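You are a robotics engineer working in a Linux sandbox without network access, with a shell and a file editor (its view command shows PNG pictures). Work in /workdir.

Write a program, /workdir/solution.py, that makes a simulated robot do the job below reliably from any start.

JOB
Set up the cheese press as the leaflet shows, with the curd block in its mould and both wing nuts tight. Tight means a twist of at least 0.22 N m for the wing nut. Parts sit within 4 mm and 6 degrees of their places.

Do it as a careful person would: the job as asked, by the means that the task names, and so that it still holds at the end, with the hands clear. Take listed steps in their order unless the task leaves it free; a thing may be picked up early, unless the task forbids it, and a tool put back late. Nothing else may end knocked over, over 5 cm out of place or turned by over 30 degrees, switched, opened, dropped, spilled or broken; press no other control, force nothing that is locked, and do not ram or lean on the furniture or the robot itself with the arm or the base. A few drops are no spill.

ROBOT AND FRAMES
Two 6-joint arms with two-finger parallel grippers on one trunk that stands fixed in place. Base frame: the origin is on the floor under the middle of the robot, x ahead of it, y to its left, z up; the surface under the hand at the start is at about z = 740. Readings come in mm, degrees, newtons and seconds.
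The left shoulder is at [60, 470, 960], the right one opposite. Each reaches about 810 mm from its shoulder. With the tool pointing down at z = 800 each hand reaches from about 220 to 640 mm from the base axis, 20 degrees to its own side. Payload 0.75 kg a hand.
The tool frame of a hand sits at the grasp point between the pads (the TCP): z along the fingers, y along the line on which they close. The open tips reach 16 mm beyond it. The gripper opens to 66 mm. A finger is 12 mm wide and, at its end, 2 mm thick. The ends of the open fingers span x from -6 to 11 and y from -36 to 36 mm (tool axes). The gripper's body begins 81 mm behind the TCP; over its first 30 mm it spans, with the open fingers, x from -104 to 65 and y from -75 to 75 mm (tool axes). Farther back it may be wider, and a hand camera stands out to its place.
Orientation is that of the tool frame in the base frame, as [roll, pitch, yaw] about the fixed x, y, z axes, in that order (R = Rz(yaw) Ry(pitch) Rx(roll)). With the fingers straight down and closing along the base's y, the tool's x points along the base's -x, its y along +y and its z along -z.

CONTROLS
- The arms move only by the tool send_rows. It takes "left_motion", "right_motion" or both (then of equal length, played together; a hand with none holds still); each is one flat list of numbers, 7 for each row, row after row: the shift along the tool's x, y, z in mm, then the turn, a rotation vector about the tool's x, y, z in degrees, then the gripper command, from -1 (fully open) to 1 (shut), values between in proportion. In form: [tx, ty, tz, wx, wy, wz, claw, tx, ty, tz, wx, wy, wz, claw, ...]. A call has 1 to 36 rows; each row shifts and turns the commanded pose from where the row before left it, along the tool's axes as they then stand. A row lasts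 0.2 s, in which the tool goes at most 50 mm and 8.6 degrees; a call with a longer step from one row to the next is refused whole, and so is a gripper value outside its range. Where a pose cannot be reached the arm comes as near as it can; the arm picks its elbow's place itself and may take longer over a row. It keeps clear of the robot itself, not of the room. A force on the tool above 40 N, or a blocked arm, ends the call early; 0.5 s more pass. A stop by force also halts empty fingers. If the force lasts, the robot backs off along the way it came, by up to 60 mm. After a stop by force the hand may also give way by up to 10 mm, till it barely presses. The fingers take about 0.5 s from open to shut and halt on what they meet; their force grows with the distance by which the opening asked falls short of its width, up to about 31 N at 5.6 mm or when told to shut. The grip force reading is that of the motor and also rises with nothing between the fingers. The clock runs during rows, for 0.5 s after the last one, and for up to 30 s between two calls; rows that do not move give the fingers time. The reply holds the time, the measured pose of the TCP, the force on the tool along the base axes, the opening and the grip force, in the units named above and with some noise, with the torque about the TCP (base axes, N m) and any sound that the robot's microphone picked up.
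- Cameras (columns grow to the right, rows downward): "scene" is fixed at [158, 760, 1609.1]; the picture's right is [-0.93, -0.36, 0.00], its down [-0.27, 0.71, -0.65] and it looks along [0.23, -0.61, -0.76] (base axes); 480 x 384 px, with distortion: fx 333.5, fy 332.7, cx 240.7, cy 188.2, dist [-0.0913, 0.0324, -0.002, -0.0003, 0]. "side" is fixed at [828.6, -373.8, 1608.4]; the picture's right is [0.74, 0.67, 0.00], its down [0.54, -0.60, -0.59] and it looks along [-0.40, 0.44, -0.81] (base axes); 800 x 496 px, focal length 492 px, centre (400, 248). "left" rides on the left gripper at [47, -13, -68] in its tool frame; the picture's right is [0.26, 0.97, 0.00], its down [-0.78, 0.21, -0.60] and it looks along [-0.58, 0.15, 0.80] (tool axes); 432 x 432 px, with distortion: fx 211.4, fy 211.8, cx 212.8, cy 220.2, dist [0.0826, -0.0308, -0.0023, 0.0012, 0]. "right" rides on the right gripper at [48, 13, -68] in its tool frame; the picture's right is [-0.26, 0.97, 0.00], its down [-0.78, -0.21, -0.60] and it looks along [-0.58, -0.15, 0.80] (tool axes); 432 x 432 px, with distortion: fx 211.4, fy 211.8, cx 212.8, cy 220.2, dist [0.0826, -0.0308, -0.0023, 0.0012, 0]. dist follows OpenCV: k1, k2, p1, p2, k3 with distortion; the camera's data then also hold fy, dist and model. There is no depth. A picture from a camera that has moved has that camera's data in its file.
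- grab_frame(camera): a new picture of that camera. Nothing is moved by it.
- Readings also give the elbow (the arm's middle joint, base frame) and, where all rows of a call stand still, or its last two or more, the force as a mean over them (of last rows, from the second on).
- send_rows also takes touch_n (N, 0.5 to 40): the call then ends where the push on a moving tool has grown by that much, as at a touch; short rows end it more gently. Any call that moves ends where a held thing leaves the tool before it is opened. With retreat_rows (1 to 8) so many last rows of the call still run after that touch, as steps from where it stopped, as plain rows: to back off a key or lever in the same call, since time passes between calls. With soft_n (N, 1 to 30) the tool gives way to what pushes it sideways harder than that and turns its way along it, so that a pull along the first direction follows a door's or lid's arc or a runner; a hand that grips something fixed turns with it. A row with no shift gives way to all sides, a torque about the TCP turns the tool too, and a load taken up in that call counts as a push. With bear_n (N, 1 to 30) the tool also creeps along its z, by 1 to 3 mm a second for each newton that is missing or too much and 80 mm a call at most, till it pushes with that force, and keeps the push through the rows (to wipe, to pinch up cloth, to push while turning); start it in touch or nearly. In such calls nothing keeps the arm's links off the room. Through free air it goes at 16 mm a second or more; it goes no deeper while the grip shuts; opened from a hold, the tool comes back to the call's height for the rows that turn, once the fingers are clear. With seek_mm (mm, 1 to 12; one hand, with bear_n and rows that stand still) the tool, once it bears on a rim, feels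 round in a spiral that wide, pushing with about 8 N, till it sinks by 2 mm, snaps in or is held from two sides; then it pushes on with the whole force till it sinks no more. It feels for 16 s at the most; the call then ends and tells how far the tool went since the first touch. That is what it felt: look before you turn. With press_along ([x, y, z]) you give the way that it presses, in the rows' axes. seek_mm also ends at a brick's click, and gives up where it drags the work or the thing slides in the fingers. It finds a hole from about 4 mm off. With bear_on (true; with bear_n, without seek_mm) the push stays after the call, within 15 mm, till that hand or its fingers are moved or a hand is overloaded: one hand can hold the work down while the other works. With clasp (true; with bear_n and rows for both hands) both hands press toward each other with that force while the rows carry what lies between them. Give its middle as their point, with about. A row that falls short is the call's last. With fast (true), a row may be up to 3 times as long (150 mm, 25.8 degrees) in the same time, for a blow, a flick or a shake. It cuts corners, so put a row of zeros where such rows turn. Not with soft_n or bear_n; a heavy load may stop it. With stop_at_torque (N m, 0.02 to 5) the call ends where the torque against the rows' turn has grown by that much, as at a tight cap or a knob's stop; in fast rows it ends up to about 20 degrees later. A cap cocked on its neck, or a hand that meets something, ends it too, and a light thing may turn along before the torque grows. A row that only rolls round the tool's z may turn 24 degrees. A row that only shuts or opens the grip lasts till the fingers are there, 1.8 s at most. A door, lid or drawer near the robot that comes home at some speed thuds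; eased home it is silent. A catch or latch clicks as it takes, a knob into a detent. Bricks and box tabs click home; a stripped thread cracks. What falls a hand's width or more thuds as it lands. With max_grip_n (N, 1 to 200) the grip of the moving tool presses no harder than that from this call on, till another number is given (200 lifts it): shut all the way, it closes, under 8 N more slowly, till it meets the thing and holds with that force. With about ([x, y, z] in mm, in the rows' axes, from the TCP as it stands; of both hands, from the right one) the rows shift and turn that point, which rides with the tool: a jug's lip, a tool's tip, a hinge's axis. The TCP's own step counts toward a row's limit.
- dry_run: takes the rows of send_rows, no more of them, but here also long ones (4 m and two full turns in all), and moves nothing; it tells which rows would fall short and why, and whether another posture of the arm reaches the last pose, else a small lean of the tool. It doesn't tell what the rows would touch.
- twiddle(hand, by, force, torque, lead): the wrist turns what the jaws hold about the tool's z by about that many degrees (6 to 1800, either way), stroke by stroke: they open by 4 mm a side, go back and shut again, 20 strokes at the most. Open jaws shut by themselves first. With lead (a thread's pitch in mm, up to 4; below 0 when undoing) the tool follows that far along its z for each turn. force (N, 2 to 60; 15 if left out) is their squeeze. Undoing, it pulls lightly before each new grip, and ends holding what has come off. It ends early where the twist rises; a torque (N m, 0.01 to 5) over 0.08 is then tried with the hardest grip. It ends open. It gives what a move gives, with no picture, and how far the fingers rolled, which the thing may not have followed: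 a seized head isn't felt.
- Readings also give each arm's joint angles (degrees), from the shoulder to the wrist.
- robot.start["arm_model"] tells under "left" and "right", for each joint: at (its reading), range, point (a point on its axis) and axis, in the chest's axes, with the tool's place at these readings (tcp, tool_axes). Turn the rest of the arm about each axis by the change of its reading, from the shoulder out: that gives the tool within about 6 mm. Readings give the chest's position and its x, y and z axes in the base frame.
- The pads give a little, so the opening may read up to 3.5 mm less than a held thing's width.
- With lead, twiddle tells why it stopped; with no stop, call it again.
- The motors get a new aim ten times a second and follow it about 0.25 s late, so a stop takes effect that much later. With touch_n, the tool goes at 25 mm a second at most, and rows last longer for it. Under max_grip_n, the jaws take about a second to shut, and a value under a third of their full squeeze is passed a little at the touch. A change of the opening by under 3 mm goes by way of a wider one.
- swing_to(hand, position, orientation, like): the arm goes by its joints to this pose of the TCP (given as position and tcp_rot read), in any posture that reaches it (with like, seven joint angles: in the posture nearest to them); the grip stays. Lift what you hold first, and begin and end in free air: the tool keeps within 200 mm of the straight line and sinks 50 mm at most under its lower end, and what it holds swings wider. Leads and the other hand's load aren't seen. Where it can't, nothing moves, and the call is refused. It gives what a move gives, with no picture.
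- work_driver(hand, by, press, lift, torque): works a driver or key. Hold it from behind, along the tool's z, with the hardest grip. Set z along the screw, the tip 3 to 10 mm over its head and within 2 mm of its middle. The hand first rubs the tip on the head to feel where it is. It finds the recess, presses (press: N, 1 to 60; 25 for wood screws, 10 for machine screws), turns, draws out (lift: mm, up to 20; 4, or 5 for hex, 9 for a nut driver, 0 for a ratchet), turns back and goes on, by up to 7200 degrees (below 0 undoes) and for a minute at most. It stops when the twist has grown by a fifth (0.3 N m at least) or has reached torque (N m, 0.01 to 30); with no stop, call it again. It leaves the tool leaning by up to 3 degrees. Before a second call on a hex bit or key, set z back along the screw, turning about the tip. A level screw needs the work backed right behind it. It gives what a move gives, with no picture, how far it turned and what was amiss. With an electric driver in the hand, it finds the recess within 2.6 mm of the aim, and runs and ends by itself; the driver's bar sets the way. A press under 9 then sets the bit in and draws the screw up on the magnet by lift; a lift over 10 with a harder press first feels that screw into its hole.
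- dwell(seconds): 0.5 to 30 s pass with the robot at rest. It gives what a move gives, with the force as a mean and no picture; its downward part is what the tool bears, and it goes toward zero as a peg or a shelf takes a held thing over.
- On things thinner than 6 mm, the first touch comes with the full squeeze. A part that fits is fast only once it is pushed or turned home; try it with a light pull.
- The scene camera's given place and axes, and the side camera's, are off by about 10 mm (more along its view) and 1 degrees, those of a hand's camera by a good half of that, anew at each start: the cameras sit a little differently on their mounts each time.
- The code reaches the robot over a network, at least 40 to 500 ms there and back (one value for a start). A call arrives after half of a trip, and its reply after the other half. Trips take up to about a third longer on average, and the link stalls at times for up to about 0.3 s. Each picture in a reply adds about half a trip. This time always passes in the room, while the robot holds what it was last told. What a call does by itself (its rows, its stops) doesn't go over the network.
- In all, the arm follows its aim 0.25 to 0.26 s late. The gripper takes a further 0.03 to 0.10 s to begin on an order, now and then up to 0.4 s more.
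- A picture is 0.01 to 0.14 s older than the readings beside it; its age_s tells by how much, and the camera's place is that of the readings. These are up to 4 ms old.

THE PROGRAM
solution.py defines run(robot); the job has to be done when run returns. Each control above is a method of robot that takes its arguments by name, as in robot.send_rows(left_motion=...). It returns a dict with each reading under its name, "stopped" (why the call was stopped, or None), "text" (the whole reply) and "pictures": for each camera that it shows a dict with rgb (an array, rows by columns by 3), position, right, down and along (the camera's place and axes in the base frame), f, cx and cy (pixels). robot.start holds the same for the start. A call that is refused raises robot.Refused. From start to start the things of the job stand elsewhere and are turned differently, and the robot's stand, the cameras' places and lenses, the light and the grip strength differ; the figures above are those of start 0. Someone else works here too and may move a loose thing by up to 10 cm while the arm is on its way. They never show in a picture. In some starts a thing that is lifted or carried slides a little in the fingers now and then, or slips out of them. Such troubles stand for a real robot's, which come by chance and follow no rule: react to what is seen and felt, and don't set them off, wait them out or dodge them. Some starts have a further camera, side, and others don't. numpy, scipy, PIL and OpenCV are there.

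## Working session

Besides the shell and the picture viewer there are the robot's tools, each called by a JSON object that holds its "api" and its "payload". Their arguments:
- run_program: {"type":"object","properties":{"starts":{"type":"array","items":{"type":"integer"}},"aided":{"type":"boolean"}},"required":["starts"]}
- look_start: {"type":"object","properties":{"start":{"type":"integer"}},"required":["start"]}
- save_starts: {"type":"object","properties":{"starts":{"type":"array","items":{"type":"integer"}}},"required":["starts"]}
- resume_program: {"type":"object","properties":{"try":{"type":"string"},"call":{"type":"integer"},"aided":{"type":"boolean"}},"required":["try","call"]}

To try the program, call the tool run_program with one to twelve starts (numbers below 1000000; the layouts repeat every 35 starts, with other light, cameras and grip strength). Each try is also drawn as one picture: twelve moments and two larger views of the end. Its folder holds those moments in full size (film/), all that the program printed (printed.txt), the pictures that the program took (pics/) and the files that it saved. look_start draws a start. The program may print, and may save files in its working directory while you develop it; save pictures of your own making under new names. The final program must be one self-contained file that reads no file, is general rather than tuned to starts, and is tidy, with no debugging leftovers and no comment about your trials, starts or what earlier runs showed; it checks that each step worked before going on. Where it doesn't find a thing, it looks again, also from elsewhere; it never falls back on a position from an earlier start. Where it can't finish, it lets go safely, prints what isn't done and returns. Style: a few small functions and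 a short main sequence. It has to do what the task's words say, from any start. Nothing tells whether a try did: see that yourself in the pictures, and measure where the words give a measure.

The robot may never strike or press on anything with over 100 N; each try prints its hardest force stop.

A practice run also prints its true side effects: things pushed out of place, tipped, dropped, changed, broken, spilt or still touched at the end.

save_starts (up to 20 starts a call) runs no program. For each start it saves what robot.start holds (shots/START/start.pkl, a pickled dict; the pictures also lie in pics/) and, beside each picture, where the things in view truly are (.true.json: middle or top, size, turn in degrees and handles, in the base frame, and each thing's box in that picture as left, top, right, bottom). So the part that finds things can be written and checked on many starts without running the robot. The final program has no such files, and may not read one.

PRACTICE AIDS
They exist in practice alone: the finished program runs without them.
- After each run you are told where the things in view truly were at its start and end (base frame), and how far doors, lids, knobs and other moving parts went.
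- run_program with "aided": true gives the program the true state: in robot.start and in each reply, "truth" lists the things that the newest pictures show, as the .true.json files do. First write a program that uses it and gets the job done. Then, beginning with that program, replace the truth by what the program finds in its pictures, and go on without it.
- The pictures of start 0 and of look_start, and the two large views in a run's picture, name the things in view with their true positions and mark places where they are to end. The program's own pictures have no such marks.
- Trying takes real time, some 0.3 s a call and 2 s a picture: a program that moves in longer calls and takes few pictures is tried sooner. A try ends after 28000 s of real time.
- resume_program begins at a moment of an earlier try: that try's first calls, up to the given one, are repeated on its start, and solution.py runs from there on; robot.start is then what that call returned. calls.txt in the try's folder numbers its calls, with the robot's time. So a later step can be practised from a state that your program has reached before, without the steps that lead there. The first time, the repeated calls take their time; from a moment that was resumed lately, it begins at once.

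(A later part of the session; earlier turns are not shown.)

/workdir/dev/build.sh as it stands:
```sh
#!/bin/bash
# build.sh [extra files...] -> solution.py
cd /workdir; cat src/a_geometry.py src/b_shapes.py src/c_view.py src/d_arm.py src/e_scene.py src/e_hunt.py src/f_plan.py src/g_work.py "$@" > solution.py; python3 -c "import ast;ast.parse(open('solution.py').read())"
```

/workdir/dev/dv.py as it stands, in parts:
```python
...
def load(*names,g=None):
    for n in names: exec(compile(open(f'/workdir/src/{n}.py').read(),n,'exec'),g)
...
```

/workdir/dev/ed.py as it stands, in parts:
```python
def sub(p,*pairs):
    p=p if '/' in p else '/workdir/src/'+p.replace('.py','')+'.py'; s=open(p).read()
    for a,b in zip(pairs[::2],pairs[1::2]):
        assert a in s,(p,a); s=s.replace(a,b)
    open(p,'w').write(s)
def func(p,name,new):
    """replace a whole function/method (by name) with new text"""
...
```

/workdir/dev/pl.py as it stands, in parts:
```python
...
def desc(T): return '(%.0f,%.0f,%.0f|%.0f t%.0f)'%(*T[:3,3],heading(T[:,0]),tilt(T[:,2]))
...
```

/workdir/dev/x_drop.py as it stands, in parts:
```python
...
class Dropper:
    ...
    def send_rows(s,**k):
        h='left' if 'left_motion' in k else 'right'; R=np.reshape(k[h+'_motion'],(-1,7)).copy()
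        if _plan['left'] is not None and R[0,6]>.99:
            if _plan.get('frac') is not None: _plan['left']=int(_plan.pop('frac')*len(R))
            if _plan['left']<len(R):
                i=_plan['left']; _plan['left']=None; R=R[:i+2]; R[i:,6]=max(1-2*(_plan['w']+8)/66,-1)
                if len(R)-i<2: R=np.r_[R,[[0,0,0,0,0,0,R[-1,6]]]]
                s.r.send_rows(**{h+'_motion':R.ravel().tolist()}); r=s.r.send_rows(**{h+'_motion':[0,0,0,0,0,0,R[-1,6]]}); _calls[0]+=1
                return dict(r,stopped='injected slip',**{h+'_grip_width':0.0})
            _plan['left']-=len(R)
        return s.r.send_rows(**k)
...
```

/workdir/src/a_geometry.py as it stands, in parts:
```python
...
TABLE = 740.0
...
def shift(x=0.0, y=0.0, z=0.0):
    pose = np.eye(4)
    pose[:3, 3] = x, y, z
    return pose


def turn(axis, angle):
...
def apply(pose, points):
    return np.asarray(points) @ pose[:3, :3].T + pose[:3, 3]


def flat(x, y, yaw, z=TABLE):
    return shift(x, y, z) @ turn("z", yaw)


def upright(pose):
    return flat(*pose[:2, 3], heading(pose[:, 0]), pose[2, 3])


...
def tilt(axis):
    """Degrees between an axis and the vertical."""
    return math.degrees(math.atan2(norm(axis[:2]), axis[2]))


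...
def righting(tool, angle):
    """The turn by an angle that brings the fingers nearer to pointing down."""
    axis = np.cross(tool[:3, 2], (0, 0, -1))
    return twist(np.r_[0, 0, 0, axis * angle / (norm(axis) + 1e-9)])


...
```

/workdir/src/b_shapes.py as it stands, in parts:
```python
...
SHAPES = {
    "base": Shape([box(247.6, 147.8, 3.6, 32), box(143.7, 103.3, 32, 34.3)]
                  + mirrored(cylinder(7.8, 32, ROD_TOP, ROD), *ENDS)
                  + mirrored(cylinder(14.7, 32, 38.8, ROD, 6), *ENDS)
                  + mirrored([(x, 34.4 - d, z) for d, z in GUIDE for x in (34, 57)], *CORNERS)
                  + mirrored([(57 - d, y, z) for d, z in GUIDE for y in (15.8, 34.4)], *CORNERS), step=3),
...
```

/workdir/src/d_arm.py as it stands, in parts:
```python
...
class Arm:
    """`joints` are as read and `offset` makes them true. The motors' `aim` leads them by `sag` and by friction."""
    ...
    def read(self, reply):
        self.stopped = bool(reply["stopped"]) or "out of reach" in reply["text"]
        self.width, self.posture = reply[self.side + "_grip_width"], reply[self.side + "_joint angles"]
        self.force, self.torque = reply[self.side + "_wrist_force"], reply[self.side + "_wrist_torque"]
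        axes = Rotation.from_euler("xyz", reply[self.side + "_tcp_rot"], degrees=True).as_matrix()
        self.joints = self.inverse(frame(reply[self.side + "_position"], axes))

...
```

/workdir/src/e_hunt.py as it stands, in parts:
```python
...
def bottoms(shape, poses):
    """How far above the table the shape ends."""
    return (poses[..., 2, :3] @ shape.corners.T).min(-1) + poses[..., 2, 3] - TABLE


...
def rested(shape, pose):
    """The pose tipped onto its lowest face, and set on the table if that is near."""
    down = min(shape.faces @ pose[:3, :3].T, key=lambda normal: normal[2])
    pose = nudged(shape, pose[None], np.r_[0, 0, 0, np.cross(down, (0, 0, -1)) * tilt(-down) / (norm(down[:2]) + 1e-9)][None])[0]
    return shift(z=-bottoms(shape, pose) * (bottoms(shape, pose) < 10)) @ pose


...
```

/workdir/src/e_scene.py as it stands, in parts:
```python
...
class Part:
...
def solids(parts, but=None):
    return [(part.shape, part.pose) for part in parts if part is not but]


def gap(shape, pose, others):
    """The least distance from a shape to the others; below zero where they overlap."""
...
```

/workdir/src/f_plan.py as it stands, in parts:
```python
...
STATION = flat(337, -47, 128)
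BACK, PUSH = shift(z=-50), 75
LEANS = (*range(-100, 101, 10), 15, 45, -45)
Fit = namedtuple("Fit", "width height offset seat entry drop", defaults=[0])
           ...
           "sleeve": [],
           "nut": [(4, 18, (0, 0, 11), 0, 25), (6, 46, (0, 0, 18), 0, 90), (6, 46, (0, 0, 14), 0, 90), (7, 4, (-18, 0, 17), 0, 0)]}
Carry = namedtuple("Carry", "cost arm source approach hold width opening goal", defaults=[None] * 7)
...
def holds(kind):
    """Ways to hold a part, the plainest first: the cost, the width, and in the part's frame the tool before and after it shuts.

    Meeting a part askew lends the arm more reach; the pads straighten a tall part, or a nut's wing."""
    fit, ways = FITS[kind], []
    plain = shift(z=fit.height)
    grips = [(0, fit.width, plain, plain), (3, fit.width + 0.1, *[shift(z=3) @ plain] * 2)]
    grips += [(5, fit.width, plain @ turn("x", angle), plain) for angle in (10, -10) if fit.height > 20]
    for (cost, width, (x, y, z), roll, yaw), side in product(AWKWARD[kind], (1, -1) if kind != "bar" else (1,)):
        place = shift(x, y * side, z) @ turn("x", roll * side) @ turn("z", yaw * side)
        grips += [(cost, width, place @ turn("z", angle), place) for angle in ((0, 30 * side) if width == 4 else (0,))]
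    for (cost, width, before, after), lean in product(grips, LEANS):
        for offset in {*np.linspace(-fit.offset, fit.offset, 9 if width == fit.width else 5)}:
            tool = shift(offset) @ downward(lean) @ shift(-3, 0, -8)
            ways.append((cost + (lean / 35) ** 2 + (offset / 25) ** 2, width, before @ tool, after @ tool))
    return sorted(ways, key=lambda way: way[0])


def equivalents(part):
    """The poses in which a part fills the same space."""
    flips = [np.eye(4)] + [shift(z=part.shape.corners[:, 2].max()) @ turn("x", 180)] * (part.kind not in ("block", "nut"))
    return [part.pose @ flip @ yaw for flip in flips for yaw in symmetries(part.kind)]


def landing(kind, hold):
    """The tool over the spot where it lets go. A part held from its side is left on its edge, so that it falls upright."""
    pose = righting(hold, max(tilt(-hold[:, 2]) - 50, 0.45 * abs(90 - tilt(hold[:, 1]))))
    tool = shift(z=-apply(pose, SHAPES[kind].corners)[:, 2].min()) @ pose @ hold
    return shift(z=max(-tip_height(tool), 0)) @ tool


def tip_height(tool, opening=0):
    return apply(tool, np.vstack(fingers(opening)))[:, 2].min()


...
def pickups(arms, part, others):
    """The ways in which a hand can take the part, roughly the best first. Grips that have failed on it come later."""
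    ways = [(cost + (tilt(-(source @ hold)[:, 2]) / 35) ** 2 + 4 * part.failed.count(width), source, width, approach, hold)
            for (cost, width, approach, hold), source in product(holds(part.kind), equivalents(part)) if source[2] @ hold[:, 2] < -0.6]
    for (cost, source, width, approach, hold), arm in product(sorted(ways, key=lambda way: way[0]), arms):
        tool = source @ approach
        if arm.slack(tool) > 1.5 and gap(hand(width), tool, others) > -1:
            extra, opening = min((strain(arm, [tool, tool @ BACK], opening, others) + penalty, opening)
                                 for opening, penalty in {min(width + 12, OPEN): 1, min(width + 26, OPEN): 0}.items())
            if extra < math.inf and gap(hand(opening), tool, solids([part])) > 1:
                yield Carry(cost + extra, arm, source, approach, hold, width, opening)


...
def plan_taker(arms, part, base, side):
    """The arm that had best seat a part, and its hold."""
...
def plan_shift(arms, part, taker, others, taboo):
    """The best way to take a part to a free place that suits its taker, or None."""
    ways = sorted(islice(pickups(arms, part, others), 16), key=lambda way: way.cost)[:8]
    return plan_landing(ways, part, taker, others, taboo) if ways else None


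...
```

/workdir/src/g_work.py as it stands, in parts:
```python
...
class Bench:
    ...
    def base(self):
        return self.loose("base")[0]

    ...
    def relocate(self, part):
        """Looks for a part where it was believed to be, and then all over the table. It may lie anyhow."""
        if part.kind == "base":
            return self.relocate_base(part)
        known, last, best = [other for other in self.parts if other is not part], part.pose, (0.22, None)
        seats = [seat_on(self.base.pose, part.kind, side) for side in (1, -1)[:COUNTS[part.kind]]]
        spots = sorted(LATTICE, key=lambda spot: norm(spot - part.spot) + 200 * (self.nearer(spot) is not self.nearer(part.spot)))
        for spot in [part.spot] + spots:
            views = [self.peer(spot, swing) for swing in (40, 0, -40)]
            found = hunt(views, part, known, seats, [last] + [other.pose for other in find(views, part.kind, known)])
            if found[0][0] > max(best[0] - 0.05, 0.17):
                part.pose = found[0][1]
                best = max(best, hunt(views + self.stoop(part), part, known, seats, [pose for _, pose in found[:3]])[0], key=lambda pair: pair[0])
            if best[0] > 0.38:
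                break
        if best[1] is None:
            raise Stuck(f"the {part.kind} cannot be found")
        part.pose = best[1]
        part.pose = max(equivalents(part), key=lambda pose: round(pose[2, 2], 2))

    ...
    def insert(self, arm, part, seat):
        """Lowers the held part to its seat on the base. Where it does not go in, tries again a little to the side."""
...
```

```bash
cd /workdir; for f in runs/0{29,30,31,34,35,36}_start*/trace.txt; do echo -n "$(echo $f | cut -d/ -f2): "; grep "!! Mishap" $f | grep -v "left the fingers" | awk '{$2="";$3="";print}' | cut -c1-48 | head -4 | tr -s ' ' | paste -sd';' ; done 2>/dev/null; grep -h -B2 " at sleeve" runs/03[456]_start*/trace.txt | grep -v "^--" | cut -c1-170 | head -70
```

```text
029_start39: 
029_start41: 157 the grid cannot reach its seat in this gri
029_start42: 285 the grid cannot reach its seat in this gri
029_start43: 97 the grid was not caught;164 the grid cannot reach its seat in this gri
029_start44: 
030_start42: 
030_start43: 
030_start44: 
031_start42: 103 the curd cannot reach its seat in this gri
034_start70: 
034_start72: 
034_start74: 33 the grid has moved
034_start77: 33 the curd does not show where it was
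034_start82: 33 the mould does not show where it was
034_start89: 
035_start70: 249 the curd has shifted in the fingers
035_start72: 252 the curd has shifted in the fingers
035_start74: 529 the nut has moved
035_start77: 328 the curd has moved;409 the bar does not show where it was;454 the bar is too far for this grip
035_start82: 166 the grid has moved
035_start89: 814 the nut does not go in;959 the nut does not go in
036_start83: 250 the block does not show where it was;821 the fingers do not get round the nut;878 the fingers do not get round the nut;979 the fingers do not get round the nut
036_start86: 119 the base does not show where it was;271 the base does not show where it was;507 the bar does not show where it was
036_start87: 494 the bar does not show where it was
036_start88: 268 the curd has shifted in the fingers
036_start91: 824 the nut does not go in
036_start92: 221 the arm was held up
 395    hunt [391, 393, 395] 0.70(476,-119,760|22 t0) 0.66(476,-119,740|-98 t0) 0.45(469,-123,770|22 t10)
 401    hunt [391, 393, 395, 397, 399, 401] 0.85(477,-121,760|21 t0) 0.83(477,-121,740|-96 t0) 0.50(476,-121,763|22 t5)
 401    at sleeve(477,-121,740|21 t0) [476.8 -120.9 750.0] {((477.0, -121.0, 750.0), 68.0, 0), ((447.0, -237.0, 750.0), -140.0, 0)}
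 423    hunt [419, 421, 423] 0.84(435,-163,740|-165 t0) 0.84(435,-163,740|-121 t0) 0.51(433,-163,745|166 t4)
 429    hunt [419, 421, 423, 425, 427, 429] 0.89(436,-163,740|-91 t0) 0.55(436,-163,743|-165 t2) 0.54(436,-163,743|165 t2)
 429    at sleeve(436,-163,740|-91 t0) [435.7 -163.2 750.0] {((477.0, -121.0, 750.0), 68.0, 0), ((436.0, -164.0, 750.0), 146.0, 0)}
 606    hunt [602, 604, 606] 0.78(502,-142,750|61 t90) 0.42(494,-135,740|-0 t0) 0.26(280,-57,790|-142 t90)
 612    hunt [602, 604, 606, 608, 610, 612] 0.80(501,-144,750|62 t90) 0.52(500,-144,754|68 t87) 0.50(492,-139,760|-3 t0)
 612    at sleeve(501,-144,750|62 t90) [492.0 -138.8 750.5] {((491.0, -142.0, 750.0), -119.0, 90), ((398.0, -330.0, 750.0), 134.0, 0)}
 636    hunt [632, 634, 636] 0.84(421,-202,740|-127 t0) 0.55(419,-202,764|-24 t2) 0.55(418,-202,766|50 t3)
 642    hunt [632, 634, 636, 638, 640, 642] 0.93(421,-202,760|51 t0) 0.88(421,-202,740|-136 t0) 0.61(421,-202,765|-23 t3)
 642    at sleeve(421,-202,740|51 t0) [421.2 -202.3 750.0] {((491.0, -142.0, 750.0), -119.0, 90), ((419.0, -206.0, 750.0), 44.0, 0)}
 700    hunt [696, 698, 700] 0.81(485,-306,740|171 t0) 0.79(485,-306,740|-135 t0) 0.52(483,-306,743|171 t3)
 706    hunt [696, 698, 700, 702, 704, 706] 0.89(484,-306,740|-177 t0) 0.62(484,-305,744|171 t1) 0.11(381,-112,810|2 t0)
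 706    at sleeve(484,-306,740|-177 t0) [483.8 -305.6 750.0] {((386.0, -130.0, 895.0), 150.0, 0), ((482.0, -309.0, 750.0), -170.0, 0)}
 660    hunt [656, 658, 660] 0.27(366,-105,793|128 t90) 0.24(382,-91,791|130 t90) 0.24(382,-94,794|128 t90)
 666    hunt [656, 658, 660, 662, 664, 666] 0.38(366,-101,781|128 t90) 0.30(365,-101,781|129 t89) 0.26(366,-106,797|130 t90)
 666    at sleeve(366,-101,781|128 t90) [373.5 -94.8 780.8] {((652.0, -319.0, 750.0), -46.0, 0), ((147.0, -429.0, 750.0), 158.0, 90)}
 466    hunt [462, 464, 466] 0.87(320,-284,740|-165 t0) 0.37(319,-283,744|-1 t1) 0.29(288,-69,795|-51 t56)
 472    hunt [462, 464, 466, 468, 470, 472] 0.96(320,-284,740|-155 t0) 0.62(319,-284,744|-167 t0) 0.60(319,-284,744|-2 t0)
 472    at sleeve(320,-284,740|-155 t0) [319.6 -283.9 750.0] {((315.0, -281.0, 750.0), -90.0, 0), ((410.0, -337.0, 750.0), 49.0, 0)}
 532    hunt [528, 530, 532] 0.35(399,-117,847|-117 t0) 0.32(402,-113,844|-72 t0) 0.29(856,666,750|-176 t90)
 538    hunt [528, 530, 532, 534, 536, 538] 0.51(395,-121,872|-4 t0) 0.46(390,-129,862|150 t90) 0.45(395,-121,872|-4 t1)
 538    at sleeve(395,-121,852|-4 t0) [395.5 -121.1 861.9] {((388.0, -120.0, 865.0), 162.0, 0), ((410.0, -337.0, 750.0), 49.0, 0)}
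 647    hunt [643, 645, 647] 0.36(344,44,794|57 t29) 0.30(340,46,790|58 t72) 0.29(373,22,786|53 t90)
 653    hunt [643, 645, 647, 649, 651, 653] 0.41(340,31,782|143 t90) 0.38(338,46,786|53 t87) 0.28(337,49,790|53 t90)
 653    at sleeve(340,31,782|143 t90) [345.8 39.3 782.5] {((437.0, -81.0, 865.0), -149.0, 0), ((410.0, -337.0, 750.0), 49.0, 0)}
 415    hunt [411, 413, 415] 0.77(483,-256,750|147 t90) 0.48(479,-265,740|1 t0) 0.25(479,-264,743|1 t16)
 421    hunt [411, 413, 415, 417, 419, 421] 0.85(483,-255,750|145 t90) 0.53(477,-263,760|-12 t0) 0.41(483,-255,755|147 t80)
 421    at sleeve(483,-255,750|145 t90) [477.0 -262.8 750.5] {((274.0, -218.0, 750.0), 104.0, 0), ((481.0, -261.0, 750.0), -35.0, 90)}
 444    hunt [440, 442, 444] 0.54(237,-231,750|58 t90) 0.40(224,-232,750|-32 t90) 0.33(231,-223,760|-97 t0)
 450    hunt [440, 442, 444, 446, 448, 450] 0.62(238,-228,750|59 t90) 0.45(224,-232,750|-32 t90) 0.35(228,-224,760|-27 t0)
 450    at sleeve(238,-228,750|59 t90) [229.1 -222.7 750.5] {((481.0, -261.0, 750.0), -35.0, 90), ((232.0, -223.0, 750.0), -121.0, 90)}
 438    hunt [434, 436, 438] 0.74(391,-261,750|84 t90) 0.67(379,-268,750|-6 t90) 0.47(381,-257,740|-177 t0)
 444    hunt [434, 436, 438, 440, 442, 444] 0.86(390,-259,750|83 t90) 0.62(380,-267,750|-8 t90) 0.56(380,-257,760|-10 t0)
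 444    at sleeve(390,-259,750|83 t90) [380.3 -258.3 750.5] {((430.0, -220.0, 750.0), 172.0, 0), ((379.0, -259.0, 750.0), -98.0, 90)}
 466    hunt [462, 464, 466] 0.75(426,-162,760|12 t0) 0.71(426,-162,740|-118 t0) 0.45(425,-162,743|-104 t2)
 472    hunt [462, 464, 466, 468, 470, 472] 0.68(427,-161,740|-103 t0) 0.49(427,-161,760|12 t1) 0.36(427,-163,743|-90 t2)
 472    at sleeve(427,-161,740|-103 t0) [427.0 -160.8 750.0] {((379.0, -259.0, 750.0), -98.0, 90), ((426.0, -162.0, 750.0), -142.0, 0)}
```

```bash
cd /workdir; cp -r src /tmp/src_036; cat dev/ed.py; cat > /tmp/e1.py <<'EOF'
import sys; sys.path.insert(0,'dev')
from ed import *
sub('src/g_work.py','''            if best[0] > 0.38:
''','''            if best[0] > (0.5 if part.failed or part.kind == "sleeve" else 0.38):
''')
sub('src/f_plan.py','''           "nut": [(4, 18, (0, 0, 11), 0, 25), (6, 46, (0, 0, 18), 0, 90), (6, 46, (0, 0, 14), 0, 90), (7, 4, (-18, 0, 17), 0, 0)]}''',
'''           "nut": [(4, 18, (0, 0, 11), 0, 25), (7, 4, (-18, 0, 17), 0, 0), (6, 46, (0, 0, 18), 0, 90),
                   (5, 46.1, (0, 5, 15), 0, 90), (5, 46.1, (0, -5, 15), 0, 90)]}''')
sub('src/f_plan.py','''    for (cost, width, before, after), lean in product(grips, LEANS):''','''    for (cost, width, before, after), lean in product(grips, LEANS):''')
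func('src/f_plan.py','landing','''def landing(kind, hold):
    """The tool over the spot where it lets go. A part held from its side is left on its edge, so that it falls upright.

    A nut that would fall back from there is laid on its hub, from where the next grip can raise it."""
    angle = max(tilt(-hold[:, 2]) - 50 + 5 * np.sign(hold[2, 0].round(1)), 0.45 * abs(90 - tilt(hold[:, 1])))
    pose = righting(hold, max(angle, 88) if kind == "nut" and angle > 30.5 else angle)
    tool = shift(z=-apply(pose, SHAPES[kind].corners)[:, 2].min()) @ pose @ hold
    return shift(z=max(-tip_height(tool), 0)) @ tool
''')
sub('src/f_plan.py','LEANS = (*range(-100, 101, 10), 15, 45, -45)','LEANS = (*range(-160, 161, 10), 15, 45, -45, 75, -75)')
sub('dev/x_drop.py','''                s.r.send_rows(**{h+'_motion':R.ravel().tolist()}); r=''','''                s.r.send_rows(**{h+'_motion':R[-36:].ravel().tolist()}) if len(R)<37 else (s.r.send_rows(**{h+'_motion':R[:36].ravel().tolist()}))
                r=''')
EOF
python3 /tmp/e1.py; dev/build.sh; cat dev/p2.py; cat dev/mock1.py | head -70
```

```text
def sub(p,*pairs):
    p=p if '/' in p else '/workdir/src/'+p.replace('.py','')+'.py'; s=open(p).read()
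    for a,b in zip(pairs[::2],pairs[1::2]):
        assert a in s,(p,a); s=s.replace(a,b)
    open(p,'w').write(s)
def func(p,name,new):
    """replace a whole function/method (by name) with new text"""
    import re
    p=p if '/' in p else '/workdir/src/'+p.replace('.py','')+'.py'; s=open(p).read()
    m=re.search(r'^( *)(?:@[^\n]*\n *)*def '+name+r'\(',s,re.M); assert m,name
    d=s.index('def '+name+'(',m.start()); ind=len(m.group(1))
    e=re.compile(r'\n+(?= {0,%d}\S)'%ind).search(s,d); end=e.start() if e else len(s.rstrip('\n'))
    open(p,'w').write(s[:m.start()]+new.strip('\n')+s[end:])
exec(open('/workdir/dev/pl.py').read())
last=None
for r,i,e in all_events(*sys.argv[1:]):
    key=(r,e['kind'],e['truth']['tilt']//15,tuple(np.round(np.array(e['truth']['centre'])/25)))
    if key==last: continue
    last=key; b,p=bench(r,e); others=solids(b.parts,p); t=time.time()
    if p.kind!='nut': b.adopt(p)
    if p.seat is not None: print(r,i,p.kind,'seated'); continue
    w=plan_seating(b.arms,p,seat_on(b.base.pose,p.kind,1),others); how='seat'
    if not w: how='shift'; w=plan_shift(b.arms,p,plan_taker(b.arms,p,b.base.pose,1),others,[])
    t1=time.time(); a,s,en=plan_push(b.arms,p,others)
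    print(r,i,p.kind,desc(p.pose),how,w and 'c%.1f w%.1f lam%.0f lean%.0f %s'%(w.cost,w.width,tilt(-w.hold[:,2]),tilt(-(w.source@w.hold)[:,2]),w.arm.side[0]),'| push',a and (a.side[0],(en-s)[:2,3].round()),'%.0f+%.0fs'%(t1-t,time.time()-t1),flush=True)
# ideal-robot smoke test of the whole logic on true layouts: mock1.py 0 1 2
import sys,os; os.environ['OMP_NUM_THREADS']='1'; sys.path.insert(0,'/workdir/dev')
from truth import truth as _T
os.makedirs('/tmp/mock%s'%sys.argv[1],exist_ok=True); os.chdir('/tmp/mock%s'%sys.argv[1])
exec(open('/workdir/solution.py').read().split('# ---- dev helpers')[0])
NAMES={'cheese mould':'mould','cross bar':'bar','curd block':'curd','curd board':'board','drain grid':'grid','press base':'base','press block':'block','spacer sleeve':'sleeve','wing nut':'nut'}
FRICTION*=0; SAG*=0; find_mount=lambda p,n,w:n; calibrate=lambda *a:None
class V:
    def agreement(s,*a): return 1
    def fit(s,shape,start,spread,*a): return Sighting(min((W.held[0].pose@y for y in symmetries(W.held[0].kind)),key=lambda x:norm(x-start)),1,1,None)
def look(a): v=V(); v.arm,v.joints=a,a.joints; return v
Arm.look=look; View=V
def sight(view,kind,pose,spread,others,prior=None):
    t=min((p for p in W.parts if p.kind==kind),key=lambda p:norm(p.pose[:3,3]-pose[:3,3]))
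    return Sighting(min((t.pose@y for y in symmetries(kind)),key=lambda x:norm(x-pose)),float(norm(t.pose[:3,3]-pose[:3,3])<15),1,None)
def find(views,kind,known,count=1,spread=None):
    return [Part(kind,p.pose) for p in W.parts if p.kind==kind and not any(k.kind==kind and norm(k.spot-p.spot)<10 for k in known)][:count]
def hunt(views,part,known,*a): return [(1,find(views,part.kind,known)[0].pose)]
exec('# ---- dev helpers'+open('/workdir/dev/x_common.py').read().split('# ---- dev helpers')[1])
class World:
    class Refused(Exception): pass
    def __init__(s,n):
        s.start=pickle.load(open(f'/workdir/shots/{n}/start.pkl','rb')); s.r={k:v for k,v in s.start.items() if k not in('pictures',)}
        s.parts=[Part(NAMES[t['name']],flat(*t['centre'][:2],t['yaw']+90*(t['name']=='curd board'),t['centre'][2]-20 if t['name']=='curd block' else TABLE)) for t in _T(n) if t['name'] in NAMES]
        s.base=[p for p in s.parts if p.kind=='base'][0]; s.A={h:Arm(s,h) for h in('left','right')}; s.cmd={h:a.pose for h,a in s.A.items()}; s.held=None; s.rows=0; s.hits={}
    def swing_to(s,hand,position,orientation,like): s.cmd[hand]=frame(position,Rotation.from_euler('xyz',orientation,degrees=True).as_matrix()); return dict(s.r,stopped=None)
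    def send_rows(s,left_motion=None,right_motion=None,**k):
        h='left' if left_motion else 'right'; R=np.reshape(left_motion or right_motion,(-1,7)); assert len(R)<=36; a=s.A[h]; r=s.r=dict(s.r,stopped=None); s.rows+=len(R)+2.5; M=0.03; Fz=0
        for row in R:
            assert norm(row[:3])<=50 and abs(row[6])<=1 and norm(row[3:6])<=(24 if not row[:5].any() else 8.6),row
            old=s.cmd[h]; T=s.cmd[h]=old@twist(row[:6]); op=(1-row[6])*33; w=op; pad=apply(T,(3,0,8)); dyaw=(heading(old[:,1])-heading(T[:,1])+180)%360-180
            if a.slack(T)<-6: s.hits['limit '+vec(a.solve(T)//10*10)]=_calls[0]
            if op<1 and not s.held and r[h+'_grip_width']>1:
                for p in s.parts:
                    if p.kind!='board' and p.shape.distances(apply(inv(p.pose)@T,[(3,y,z) for y in range(-30,31,2) for z in(4,8,12)])).min()<0: s.held=(p,inv(T)@p.pose,h)
            if s.held and s.held[2]==h:
                p,rel,_=s.held; w=8 if p is s.base else FITS[p.kind].width-1 if p.kind!='nut' or abs(rel[:3,3]@rel[:3,0])<12 else 4
                if op>1:
                    s.held=None; w=op
                    if p is not s.base and not hasattr(p,'turned'): p.pose=flat(*p.spot,heading(p.pose[:,0]),TABLE+(FITS[p.kind].seat if norm(p.spot-s.base.spot)<(92 if p.kind in('nut','sleeve') else 5) and p.pose[2,3]>770 else 0))
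                elif p is s.base:
                    rear=max(rods(p.pose),key=lambda x:norm(x-pad[:2])); spot=pad[:2]; rear=spot+(rear-spot)*176/norm(rear-spot); p.pose=flat(*(spot+rear)/2,heading(spot-rear))
                elif hasattr(p,'turned'):
                    p.turned+=dyaw; p.pose=p.pose@shift(z=-dyaw*PITCH/360)@turn('z',-dyaw); T=T.copy(); z=T[2,3]; T[:3,3]=(p.pose@inv(rel))[:3,3]; Fz=2*(T[2,3]-z); M+=max(p.turned-2000,0)*.01
                    if M>k.get('stop_at_torque',9): r['stopped']='torque'; s.cmd[h]=T; break
                else:
                    p.pose=T@rel
                    if p.kind=='nut' and 905<p.pose[2,3]<912 and min(norm(rods(s.base.pose)-p.spot,axis=1))<2: p.turned=0
                    g=min((gap(p.shape,p.pose,solids([o])),o.kind) for o in s.parts if o is not p)
                    if g[0]<-2 and not(norm(p.spot-s.base.spot)<6 or min(norm(rods(s.base.pose)-p.spot,axis=1))<6): s.hits[p.kind+' hits '+g[1]]=_calls[0]
            elif 20<op<30 and (N:=[p for p in s.parts if hasattr(p,'turned') and norm(p.pose[:3,3]-pad)<15]):
                p=N[0]; rel=(heading(p.pose[:,0])-heading(T[:,0])+90)%180-90
                if rel>52: p.turned+=rel-52; p.pose=p.pose@shift(z=-(rel-52)*PITCH/360)@turn('z',52-rel)
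                M=.03+max(p.turned-2000,0)*.01*(rel>50)
                if M>k.get('stop_at_torque',9): r['stopped']='torque'; break
                continue
            elif op<1 and T[2,3]<775:
                p=min((p for p in s.parts if p.kind in FITS),key=lambda p:gap(hand(0),T,solids([p]))); p.pose=shift(*(T-old)[:2,3])@p.pose
            if T[2,3]<960 and op>1 or s.held:
                g=min((gap(hand(round(w)),T,solids([o])),o.kind) for o in s.parts if not s.held or o is not s.held[0])
                if g[0]<-2: s.hits['hand hits '+g[1]]=_calls[0]
        r.update({h+'_position':T[:3,3],h+'_tcp_rot':Rotation.from_matrix(T[:3,:3]).as_euler('xyz',degrees=True),h+'_grip_width':w,h+'_wrist_torque':[0,0,M],h+'_wrist_force':[0,0,Fz]}); return r
for n in sys.argv[1:]:
    W=World(n); _calls[0]=0; _log=open(f'/tmp/mock_{n}.txt','w',buffering=1); t=time.time(); print(n,end=' '); _run(W)
    tr=open(f'/tmp/mock_{n}.txt').read(); print('   calls',_calls[0],'sim %.0f cpu %.0f'%(W.rows*.2,time.time()-t),'picks',tr.count(' pick '),'tows',tr.count(' tow '),'pulls',tr.count(' push '),W.hits,flush=True)
```

```bash
cd /workdir; cat dev/pl.py; cat > /tmp/e2.py <<'EOF'
import sys; sys.path.insert(0,'dev')
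from ed import *
sub('src/f_plan.py','LEANS = (*range(-160, 161, 10), 15, 45, -45, 75, -75)\n','ONE_WAY_UP = ("block", "nut")\n',
'''    for (cost, width, before, after), lean in product(grips, LEANS):''','''    steepest = 160 if kind in ONE_WAY_UP else 100
    for (cost, width, before, after), lean in product(grips, (*range(-steepest, steepest + 1, 10), 15, 45, -45, 75, -75)):''',
'(part.kind not in ("block", "nut"))','(part.kind not in ONE_WAY_UP)')
EOF
python3 /tmp/e2.py; dev/build.sh
```

```text
# offline planner harness on drop events
import sys; sys.path.insert(0,'/workdir/dev')
from ev import *
import ev
load('a_geometry','b_shapes','c_view','d_arm','e_scene','e_hunt','f_plan','g_work',g=globals())
def desc(T): return '(%.0f,%.0f,%.0f|%.0f t%.0f)'%(*T[:3,3],heading(T[:,0]),tilt(T[:,2]))
def bench(r,e):
    d=f'/workdir/runs/{r.split("_")[0]}_start{r.split("_")[1]}/'
    f=max((f for f in glob.glob(d+'state_*.pkl') if int(f.split('_')[-1][:-4])<e['views'][0]),key=lambda f:int(f.split('_')[-1][:-4]))
    A,P,i=pickle.load(open(f,'rb')); b=Bench.__new__(Bench); b.arms=[]
    for x in A: a=Arm.__new__(Arm); vars(a).update(x); b.arms.append(a)
    b.parts=[Part(k,p) for k,p,s in e['known']]
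    for p,(k,_,s) in zip(b.parts,e['known']):
        if s: p.seat=inv(b.base.pose)@p.pose
    part=Part(e['kind'],e['pose']); b.parts.append(part); return b,part
def all_events(*runs):
    for f in sorted(sum((glob.glob(f'/workdir/runs/{r}*/events.pkl') for r in runs),[])):
        r=f.split('/')[-2].replace('_start','_')
        for i,e in enumerate(events(r)): yield r,i,e
```

```bash
cd /workdir; cat > dev/p3.py <<'EOF'
# lying nuts: how many steps until upright?  p3.py seed count
exec(open('/workdir/dev/pl.py').read())
A,P,i=pickle.load(open('/workdir/runs/036_start83/state_508.pkl','rb')); b=Bench.__new__(Bench); b.arms=[]
for x in A: a=Arm.__new__(Arm); vars(a).update(x); b.arms.append(a)
b.parts=[]
for d in P:
    if d['kind']!='nut': q=Part(d['kind'],d['pose']); q.seat=d['seat']; b.parts.append(q)
g=np.random.default_rng(int(sys.argv[1])); kind='nut'
def lie(x,y,yaw,t):
    p=flat(x,y,yaw)@turn('x',t); return shift(z=-bottoms(SHAPES[kind],p))@p
for n in range(int(sys.argv[2])):
    while 1:
        p=Part(kind,lie(g.uniform(220,600),g.uniform(-450,450),g.uniform(0,360),g.choice((90,120))))
        if gap(p.shape,p.pose,solids(b.parts))>2: break
    others=solids(b.parts); out=[desc(p.pose),'gap%.0f'%gap(p.shape,p.pose,others)]; t=time.time()
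    for k in range(5):
        w=plan_shift(b.arms,p,plan_taker(b.arms,p,b.base.pose,1),others,[(SHAPES['base'],STATION)])
        if not w: out.append('PUSH'); break
        tool=w.goal@landing(kind,w.hold); pose=tool@inv(w.hold); r=tilt(pose[:,2])
        out.append('| %s c%.0f w%.1f hold%.0f lean%.0f tip%.1f ->%.0f'%(w.arm.side[0],w.cost,w.width,tilt(-w.hold[:,2]),tilt(-(w.source@w.hold)[:,2]),tip_height(w.source@w.hold,66)-TABLE,r))
        if r<31: break
        p.pose=rested(p.shape,pose); out.append(desc(p.pose))
    print(*out,'%.0fs'%(time.time()-t),flush=True)
EOF
(timeout 500 python3 dev/p3.py 1 16 > /tmp/a1.txt 2>&1 & timeout 500 python3 dev/p3.py 2 16 > /tmp/a2.txt 2>&1; wait); cat /tmp/a1.txt /tmp/a2.txt
```

```text
(414,405,753|52 t120) gap30 | l c13 w46.1 hold90 lean30 tip2.8 ->88 (390,410,749|170 t90) | l c9 w46.1 hold60 lean32 tip-1.5 ->15 1s
(297,-214,749|-90 t90) gap39 | r c10 w46.1 hold70 lean20 tip5.9 ->25 1s
(495,37,753|100 t120) gap56 | l c23 w46.1 hold140 lean20 tip2.9 ->95 (390,140,749|-45 t90) | l c10 w46.1 hold70 lean23 tip-1.0 ->25 1s
(281,423,749|-174 t90) gap99 | l c10 w46.1 hold45 lean45 tip6.7 ->0 0s
(457,249,749|-139 t90) gap99 | l c9 w46.1 hold45 lean45 tip5.3 ->0 0s
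(569,-414,753|-170 t120) gap99 | r c12 w46.1 hold70 lean50 tip1.7 ->25 0s
(244,127,749|-53 t90) gap45 | l c15 w46.1 hold100 lean10 tip6.9 ->88 (270,170,749|-55 t90) | l c12 w46.1 hold80 lean15 tip-0.4 ->88 (270,170,749|125 t90) | l c9 w46.1 hold45 lean46 tip-1.6 ->0 3s
(445,-216,753|-58 t120) gap43 | r c15 w46.1 hold100 lean20 tip2.2 ->88 (450,-220,749|-147 t90) | r c12 w46.1 hold90 lean11 tip0.5 ->88 (450,-220,749|-147 t90) | r c12 w46.1 hold90 lean11 tip0.5 ->88 (450,-220,749|-147 t90) | r c12 w46.1 hold90 lean11 tip0.5 ->88 (450,-220,749|-147 t90) | r c12 w46.1 hold90 lean11 tip0.5 ->88 (450,-220,749|-147 t90) 4s
(414,228,753|53 t120) gap99 | l c13 w46.1 hold90 lean30 tip2.8 ->88 (420,230,749|146 t90) | l c9 w46.1 hold50 lean41 tip-1.6 ->5 1s
(531,165,753|-77 t120) gap72 | l c12 w46.1 hold70 lean50 tip1.7 ->25 0s
(525,-278,749|29 t90) gap99 | r c9 w46.1 hold45 lean45 tip5.3 ->0 0s
(545,325,749|-44 t90) gap44 | l c9 w46.1 hold45 lean45 tip5.3 ->0 0s
(324,-444,749|-128 t90) gap99 | r c10 w46.1 hold60 lean30 tip5.5 ->15 0s
(494,302,749|101 t90) gap59 | l c9 w46.1 hold60 lean30 tip5.5 ->15 0s
(463,275,749|-13 t90) gap99 | l c9 w46.1 hold45 lean45 tip5.3 ->0 0s
(444,-428,749|-118 t90) gap99 | r c9 w46.1 hold50 lean40 tip5.3 ->5 0s
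(319,-181,749|-67 t90) gap17 | r c10 w46.1 hold60 lean30 tip5.5 ->15 1s
(448,206,749|68 t90) gap99 | l c10 w46.1 hold70 lean20 tip6.6 ->15 0s
(241,-203,749|-123 t90) gap73 | r c15 w46.1 hold100 lean10 tip6.9 ->88 (270,-220,749|-130 t90) | r c14 w46.1 hold100 lean15 tip-0.0 ->88 (270,-220,749|-130 t90) | r c14 w46.1 hold100 lean15 tip-0.0 ->88 (270,-220,749|-130 t90) | r c14 w46.1 hold100 lean15 tip-0.0 ->88 (270,-220,749|-130 t90) | r c14 w46.1 hold100 lean15 tip-0.0 ->88 (270,-220,749|-130 t90) 5s
(381,120,753|-12 t120) gap35 | l c14 w46.1 hold100 lean20 tip2.2 ->88 (390,140,749|135 t90) | l c9 w46.1 hold45 lean46 tip-1.6 ->0 1s
(369,-281,753|125 t120) gap49 | r c12 w46.1 hold75 lean45 tip3.0 ->20 1s
(414,352,753|-81 t120) gap44 | l c12 w46.1 hold75 lean45 tip3.0 ->20 1s
(571,-26,749|-110 t90) gap63 | l c32 w46.1 hold40 lean50 tip5.4 ->0 3s
(261,-356,749|73 t90) gap99 | r c9 w46.1 hold50 lean40 tip5.3 ->5 0s
(478,314,753|-128 t120) gap45 | l c12 w46.1 hold75 lean45 tip1.6 ->30 0s
(387,353,753|-139 t120) gap99 | l c12 w46.1 hold75 lean45 tip3.0 ->20 0s
(535,-2,753|-111 t120) gap70 | l c34 w46.1 hold80 lean40 tip1.6 ->88 (480,20,749|-130 t90) | l c10 w46.1 hold60 lean32 tip-1.5 ->15 2s
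(419,-255,749|36 t90) gap58 | r c9 w46.1 hold45 lean45 tip5.3 ->0 0s
(235,182,749|164 t90) gap73 | l c11 w46.1 hold40 lean50 tip6.9 ->0 1s
(537,-103,753|-9 t120) gap40 | r c12 w46.1 hold70 lean50 tip1.7 ->25 0s
(445,239,749|147 t90) gap99 | l c9 w46.1 hold45 lean45 tip5.3 ->0 0s
(285,-287,749|-143 t90) gap90 | r c10 w46.1 hold75 lean15 tip6.2 ->30 1s
```

```bash
cd /workdir; cat > /tmp/e3.py <<'EOF'
import sys; sys.path.insert(0,'dev')
from ed import *
sub('src/f_plan.py','''(7, 4, (-18, 0, 17), 0, 0), (6, 46, (0, 0, 18), 0, 90),
                   (5, 46.1, (0, 5, 15), 0, 90), (5, 46.1, (0, -5, 15), 0, 90)]}''','''(7, 4, (-18, 0, 17), 0, 0), (5.5, 46, (0, 0, 17), 0, 90),
                   (7, 46.1, (0, 5, 15), 0, 90), (7, 46.1, (0, -5, 15), 0, 90)]}''',
'''            ways.append((cost + (lean / 35) ** 2 + (offset / 25) ** 2, width, before @ tool, after @ tool))''',
'''            price = cost + (lean / 35) ** 2 + (offset / 25) ** 2 + 8 * (kind == "nut" and landing_tilt(kind, after @ tool) > 45)
            ways.append((price, width, before @ tool, after @ tool))''',
'''                yield Carry(cost + extra, arm''','''                yield Carry(cost + extra + 2 * max(TABLE + 1 - tip_height(tool, opening), 0), arm''')
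func('src/f_plan.py','landing','''def landing_tilt(kind, hold):
    """A part held from its side is left on its edge, so that it falls upright. A nut that would fall back is laid on its hub."""
    angle = max(tilt(-hold[:, 2]) - 50 + 5 * np.sign(hold[2, 0].round(1)), 0.45 * abs(90 - tilt(hold[:, 1])))
    return max(angle, 88) if kind == "nut" and angle > 27 else angle


def landing(kind, hold):
    """The tool over the spot where it lets go."""
    pose = righting(hold, landing_tilt(kind, hold))
    tool = shift(z=-apply(pose, SHAPES[kind].corners)[:, 2].min()) @ pose @ hold
    return shift(z=max(-tip_height(tool), 0)) @ tool
''')
EOF
python3 /tmp/e3.py; dev/build.sh;  (timeout 500 python3 dev/p3.py 1 26 > /tmp/a1.txt 2>&1 & timeout 500 python3 dev/p3.py 2 26 > /tmp/a2.txt 2>&1; wait); cat /tmp/a1.txt /tmp/a2.txt | cut -c1-260
```

```text
(414,405,753|52 t120) gap30 | l c16 w46.1 hold80 lean40 tip2.9 ->25 1s
(297,-214,749|-90 t90) gap39 | r c10 w46.0 hold70 lean20 tip0.9 ->25 1s
(495,37,753|100 t120) gap56 | l c33 w46.1 hold140 lean20 tip2.9 ->95 (390,140,749|-45 t90) | l c16 w46.1 hold70 lean23 tip-1.0 ->25 1s
(281,423,749|-174 t90) gap99 | l c10 w46.0 hold45 lean45 tip1.7 ->0 0s
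(457,249,749|-139 t90) gap99 | l c10 w46.0 hold45 lean45 tip1.7 ->0 0s
(569,-414,753|-170 t120) gap99 | r c14 w46.1 hold70 lean50 tip1.7 ->25 0s
(244,127,749|-53 t90) gap45 | l c24 w46.0 hold110 lean20 tip1.6 ->88 (270,170,749|-55 t90) | l c19 w46.1 hold70 lean23 tip-1.0 ->25 2s
(445,-216,753|-58 t120) gap43 | r c25 w46.1 hold100 lean20 tip2.2 ->88 (450,-220,749|-147 t90) | r c23 w46.1 hold90 lean11 tip0.5 ->88 (450,-220,749|-147 t90) | r c23 w46.1 hold90 lean11 tip0.5 ->88 (450,-220,749|-147 t90) | r c23 w46.1 hold90 lean11 tip0.5 ->
(414,228,753|53 t120) gap99 | l c23 w46.1 hold90 lean30 tip2.8 ->88 (420,230,749|146 t90) | l c14 w46.1 hold60 lean32 tip-0.5 ->5 1s
(531,165,753|-77 t120) gap72 | l c14 w46.1 hold70 lean50 tip1.7 ->25 0s
(525,-278,749|29 t90) gap99 | r c10 w46.0 hold50 lean40 tip1.6 ->0 0s
(545,325,749|-44 t90) gap44 | l c10 w46.0 hold45 lean45 tip1.7 ->0 0s
(324,-444,749|-128 t90) gap99 | r c11 w46.0 hold70 lean20 tip0.9 ->25 0s
(494,302,749|101 t90) gap59 | l c10 w46.0 hold70 lean20 tip0.9 ->25 0s
(463,275,749|-13 t90) gap99 | l c10 w46.0 hold45 lean45 tip1.7 ->0 0s
(444,-428,749|-118 t90) gap99 | r c10 w46.0 hold45 lean45 tip1.7 ->0 0s
(569,294,749|-41 t90) gap60 | l c10 w46.0 hold45 lean45 tip1.7 ->0 0s
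(313,242,753|76 t120) gap99 | l c14 w46.1 hold70 lean50 tip1.7 ->25 0s
(536,-394,749|-63 t90) gap99 | r c10 w46.0 hold45 lean45 tip1.7 ->0 0s
(380,-355,749|-132 t90) gap99 | r c10 w46.0 hold45 lean45 tip1.7 ->0 1s
(365,203,749|-125 t90) gap94 | l c13 w46.0 hold75 lean15 tip1.7 ->20 1s
(550,119,749|-68 t90) gap72 | l c10 w46.0 hold45 lean45 tip1.7 ->0 0s
(312,-219,753|26 t120) gap34 | r c13 w46.1 hold70 lean50 tip1.7 ->25 0s
(318,237,753|-109 t120) gap99 | l c24 w46.1 hold90 lean30 tip1.8 ->88 (330,230,749|139 t90) | l c14 w46.1 hold45 lean46 tip-0.2 ->0 1s
(393,78,753|-58 t120) gap26 | l c27 w46.1 hold110 lean10 tip2.9 ->88 (390,140,749|135 t90) | l c14 w46.1 hold45 lean46 tip-0.2 ->0 1s
(262,-267,749|102 t90) gap74 | r c10 w46.0 hold50 lean40 tip1.6 ->0 1s
(319,-181,749|-67 t90) gap17 | r c12 w46.1 hold60 lean30 tip5.5 ->15 1s
(448,206,749|68 t90) gap99 | l c11 w46.0 hold70 lean20 tip1.6 ->15 0s
(241,-203,749|-123 t90) gap73 | r c24 w46.0 hold110 lean20 tip1.6 ->88 (270,-220,749|-130 t90) | r c26 w46.1 hold100 lean15 tip-0.0 ->88 (270,-220,749|-130 t90) | r c26 w46.1 hold100 lean15 tip-0.0 ->88 (270,-220,749|-130 t90) | r c26 w46.1 hold100 lean15 tip-
(381,120,753|-12 t120) gap35 | l c24 w46.1 hold100 lean20 tip2.2 ->88 (390,140,749|135 t90) | l c14 w46.1 hold45 lean46 tip-0.2 ->0 1s
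(369,-281,753|125 t120) gap49 | r c14 w46.1 hold75 lean45 tip3.0 ->20 1s
(414,352,753|-81 t120) gap44 | l c14 w46.1 hold75 lean45 tip3.0 ->20 1s
(571,-26,749|-110 t90) gap63 | l c33 w46.0 hold45 lean45 tip1.7 ->0 2s
(261,-356,749|73 t90) gap99 | r c10 w46.0 hold45 lean45 tip1.7 ->0 1s
(478,314,753|-128 t120) gap45 | l c14 w46.1 hold75 lean45 tip3.0 ->20 0s
(387,353,753|-139 t120) gap99 | l c14 w46.1 hold75 lean45 tip3.0 ->20 0s
(535,-2,753|-111 t120) gap70 | l c36 w46.1 hold70 lean50 tip1.7 ->25 2s
(419,-255,749|36 t90) gap58 | r c10 w46.0 hold45 lean45 tip1.7 ->0 0s
(235,182,749|164 t90) gap73 | l c13 w46.0 hold45 lean45 tip1.7 ->0 1s
(537,-103,753|-9 t120) gap40 | r c14 w46.1 hold70 lean50 tip1.7 ->25 1s
(445,239,749|147 t90) gap99 | l c10 w46.0 hold60 lean30 tip1.5 ->5 1s
(285,-287,749|-143 t90) gap90 | r c11 w46.0 hold70 lean20 tip0.9 ->25 1s
(263,-432,749|-60 t90) gap99 | r c23 w46.0 hold100 lean10 tip1.9 ->88 (390,-430,749|7 t90) | r c14 w46.1 hold45 lean46 tip-0.2 ->0 1s
(412,394,749|-90 t90) gap45 | l c12 w46.0 hold80 lean10 tip1.9 ->25 1s
(455,6,753|-13 t120) gap20 | l c33 w46.1 hold140 lean20 tip2.9 ->95 (390,140,749|-45 t90) | l c16 w46.1 hold70 lean23 tip-1.0 ->25 3s
(306,170,749|-160 t90) gap50 | l c10 w46.0 hold50 lean40 tip1.6 ->0 1s
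(333,384,749|-78 t90) gap99 | l c12 w46.0 hold60 lean30 tip0.5 ->15 0s
(225,-183,753|4 t120) gap57 PUSH 1s
(262,-398,753|-7 t120) gap99 | r c27 w46.1 hold100 lean20 tip2.2 ->88 (360,-340,749|24 t90) | r c14 w46.1 hold45 lean46 tip-0.2 ->0 1s
(276,-261,753|159 t120) gap55 | r c25 w46.1 hold90 lean30 tip1.8 ->88 (300,-250,749|43 t90) | r c14 w46.1 hold45 lean46 tip-0.2 ->0 1s
(453,-193,749|-33 t90) gap43 | r c10 w46.0 hold45 lean45 tip1.7 ->0 0s
(586,-397,753|75 t120) gap99 | r c26 w46.1 hold110 lean10 tip2.9 ->88 (540,-430,749|5 t90) | r c14 w46.1 hold45 lean46 tip-0.2 ->0 1s
```

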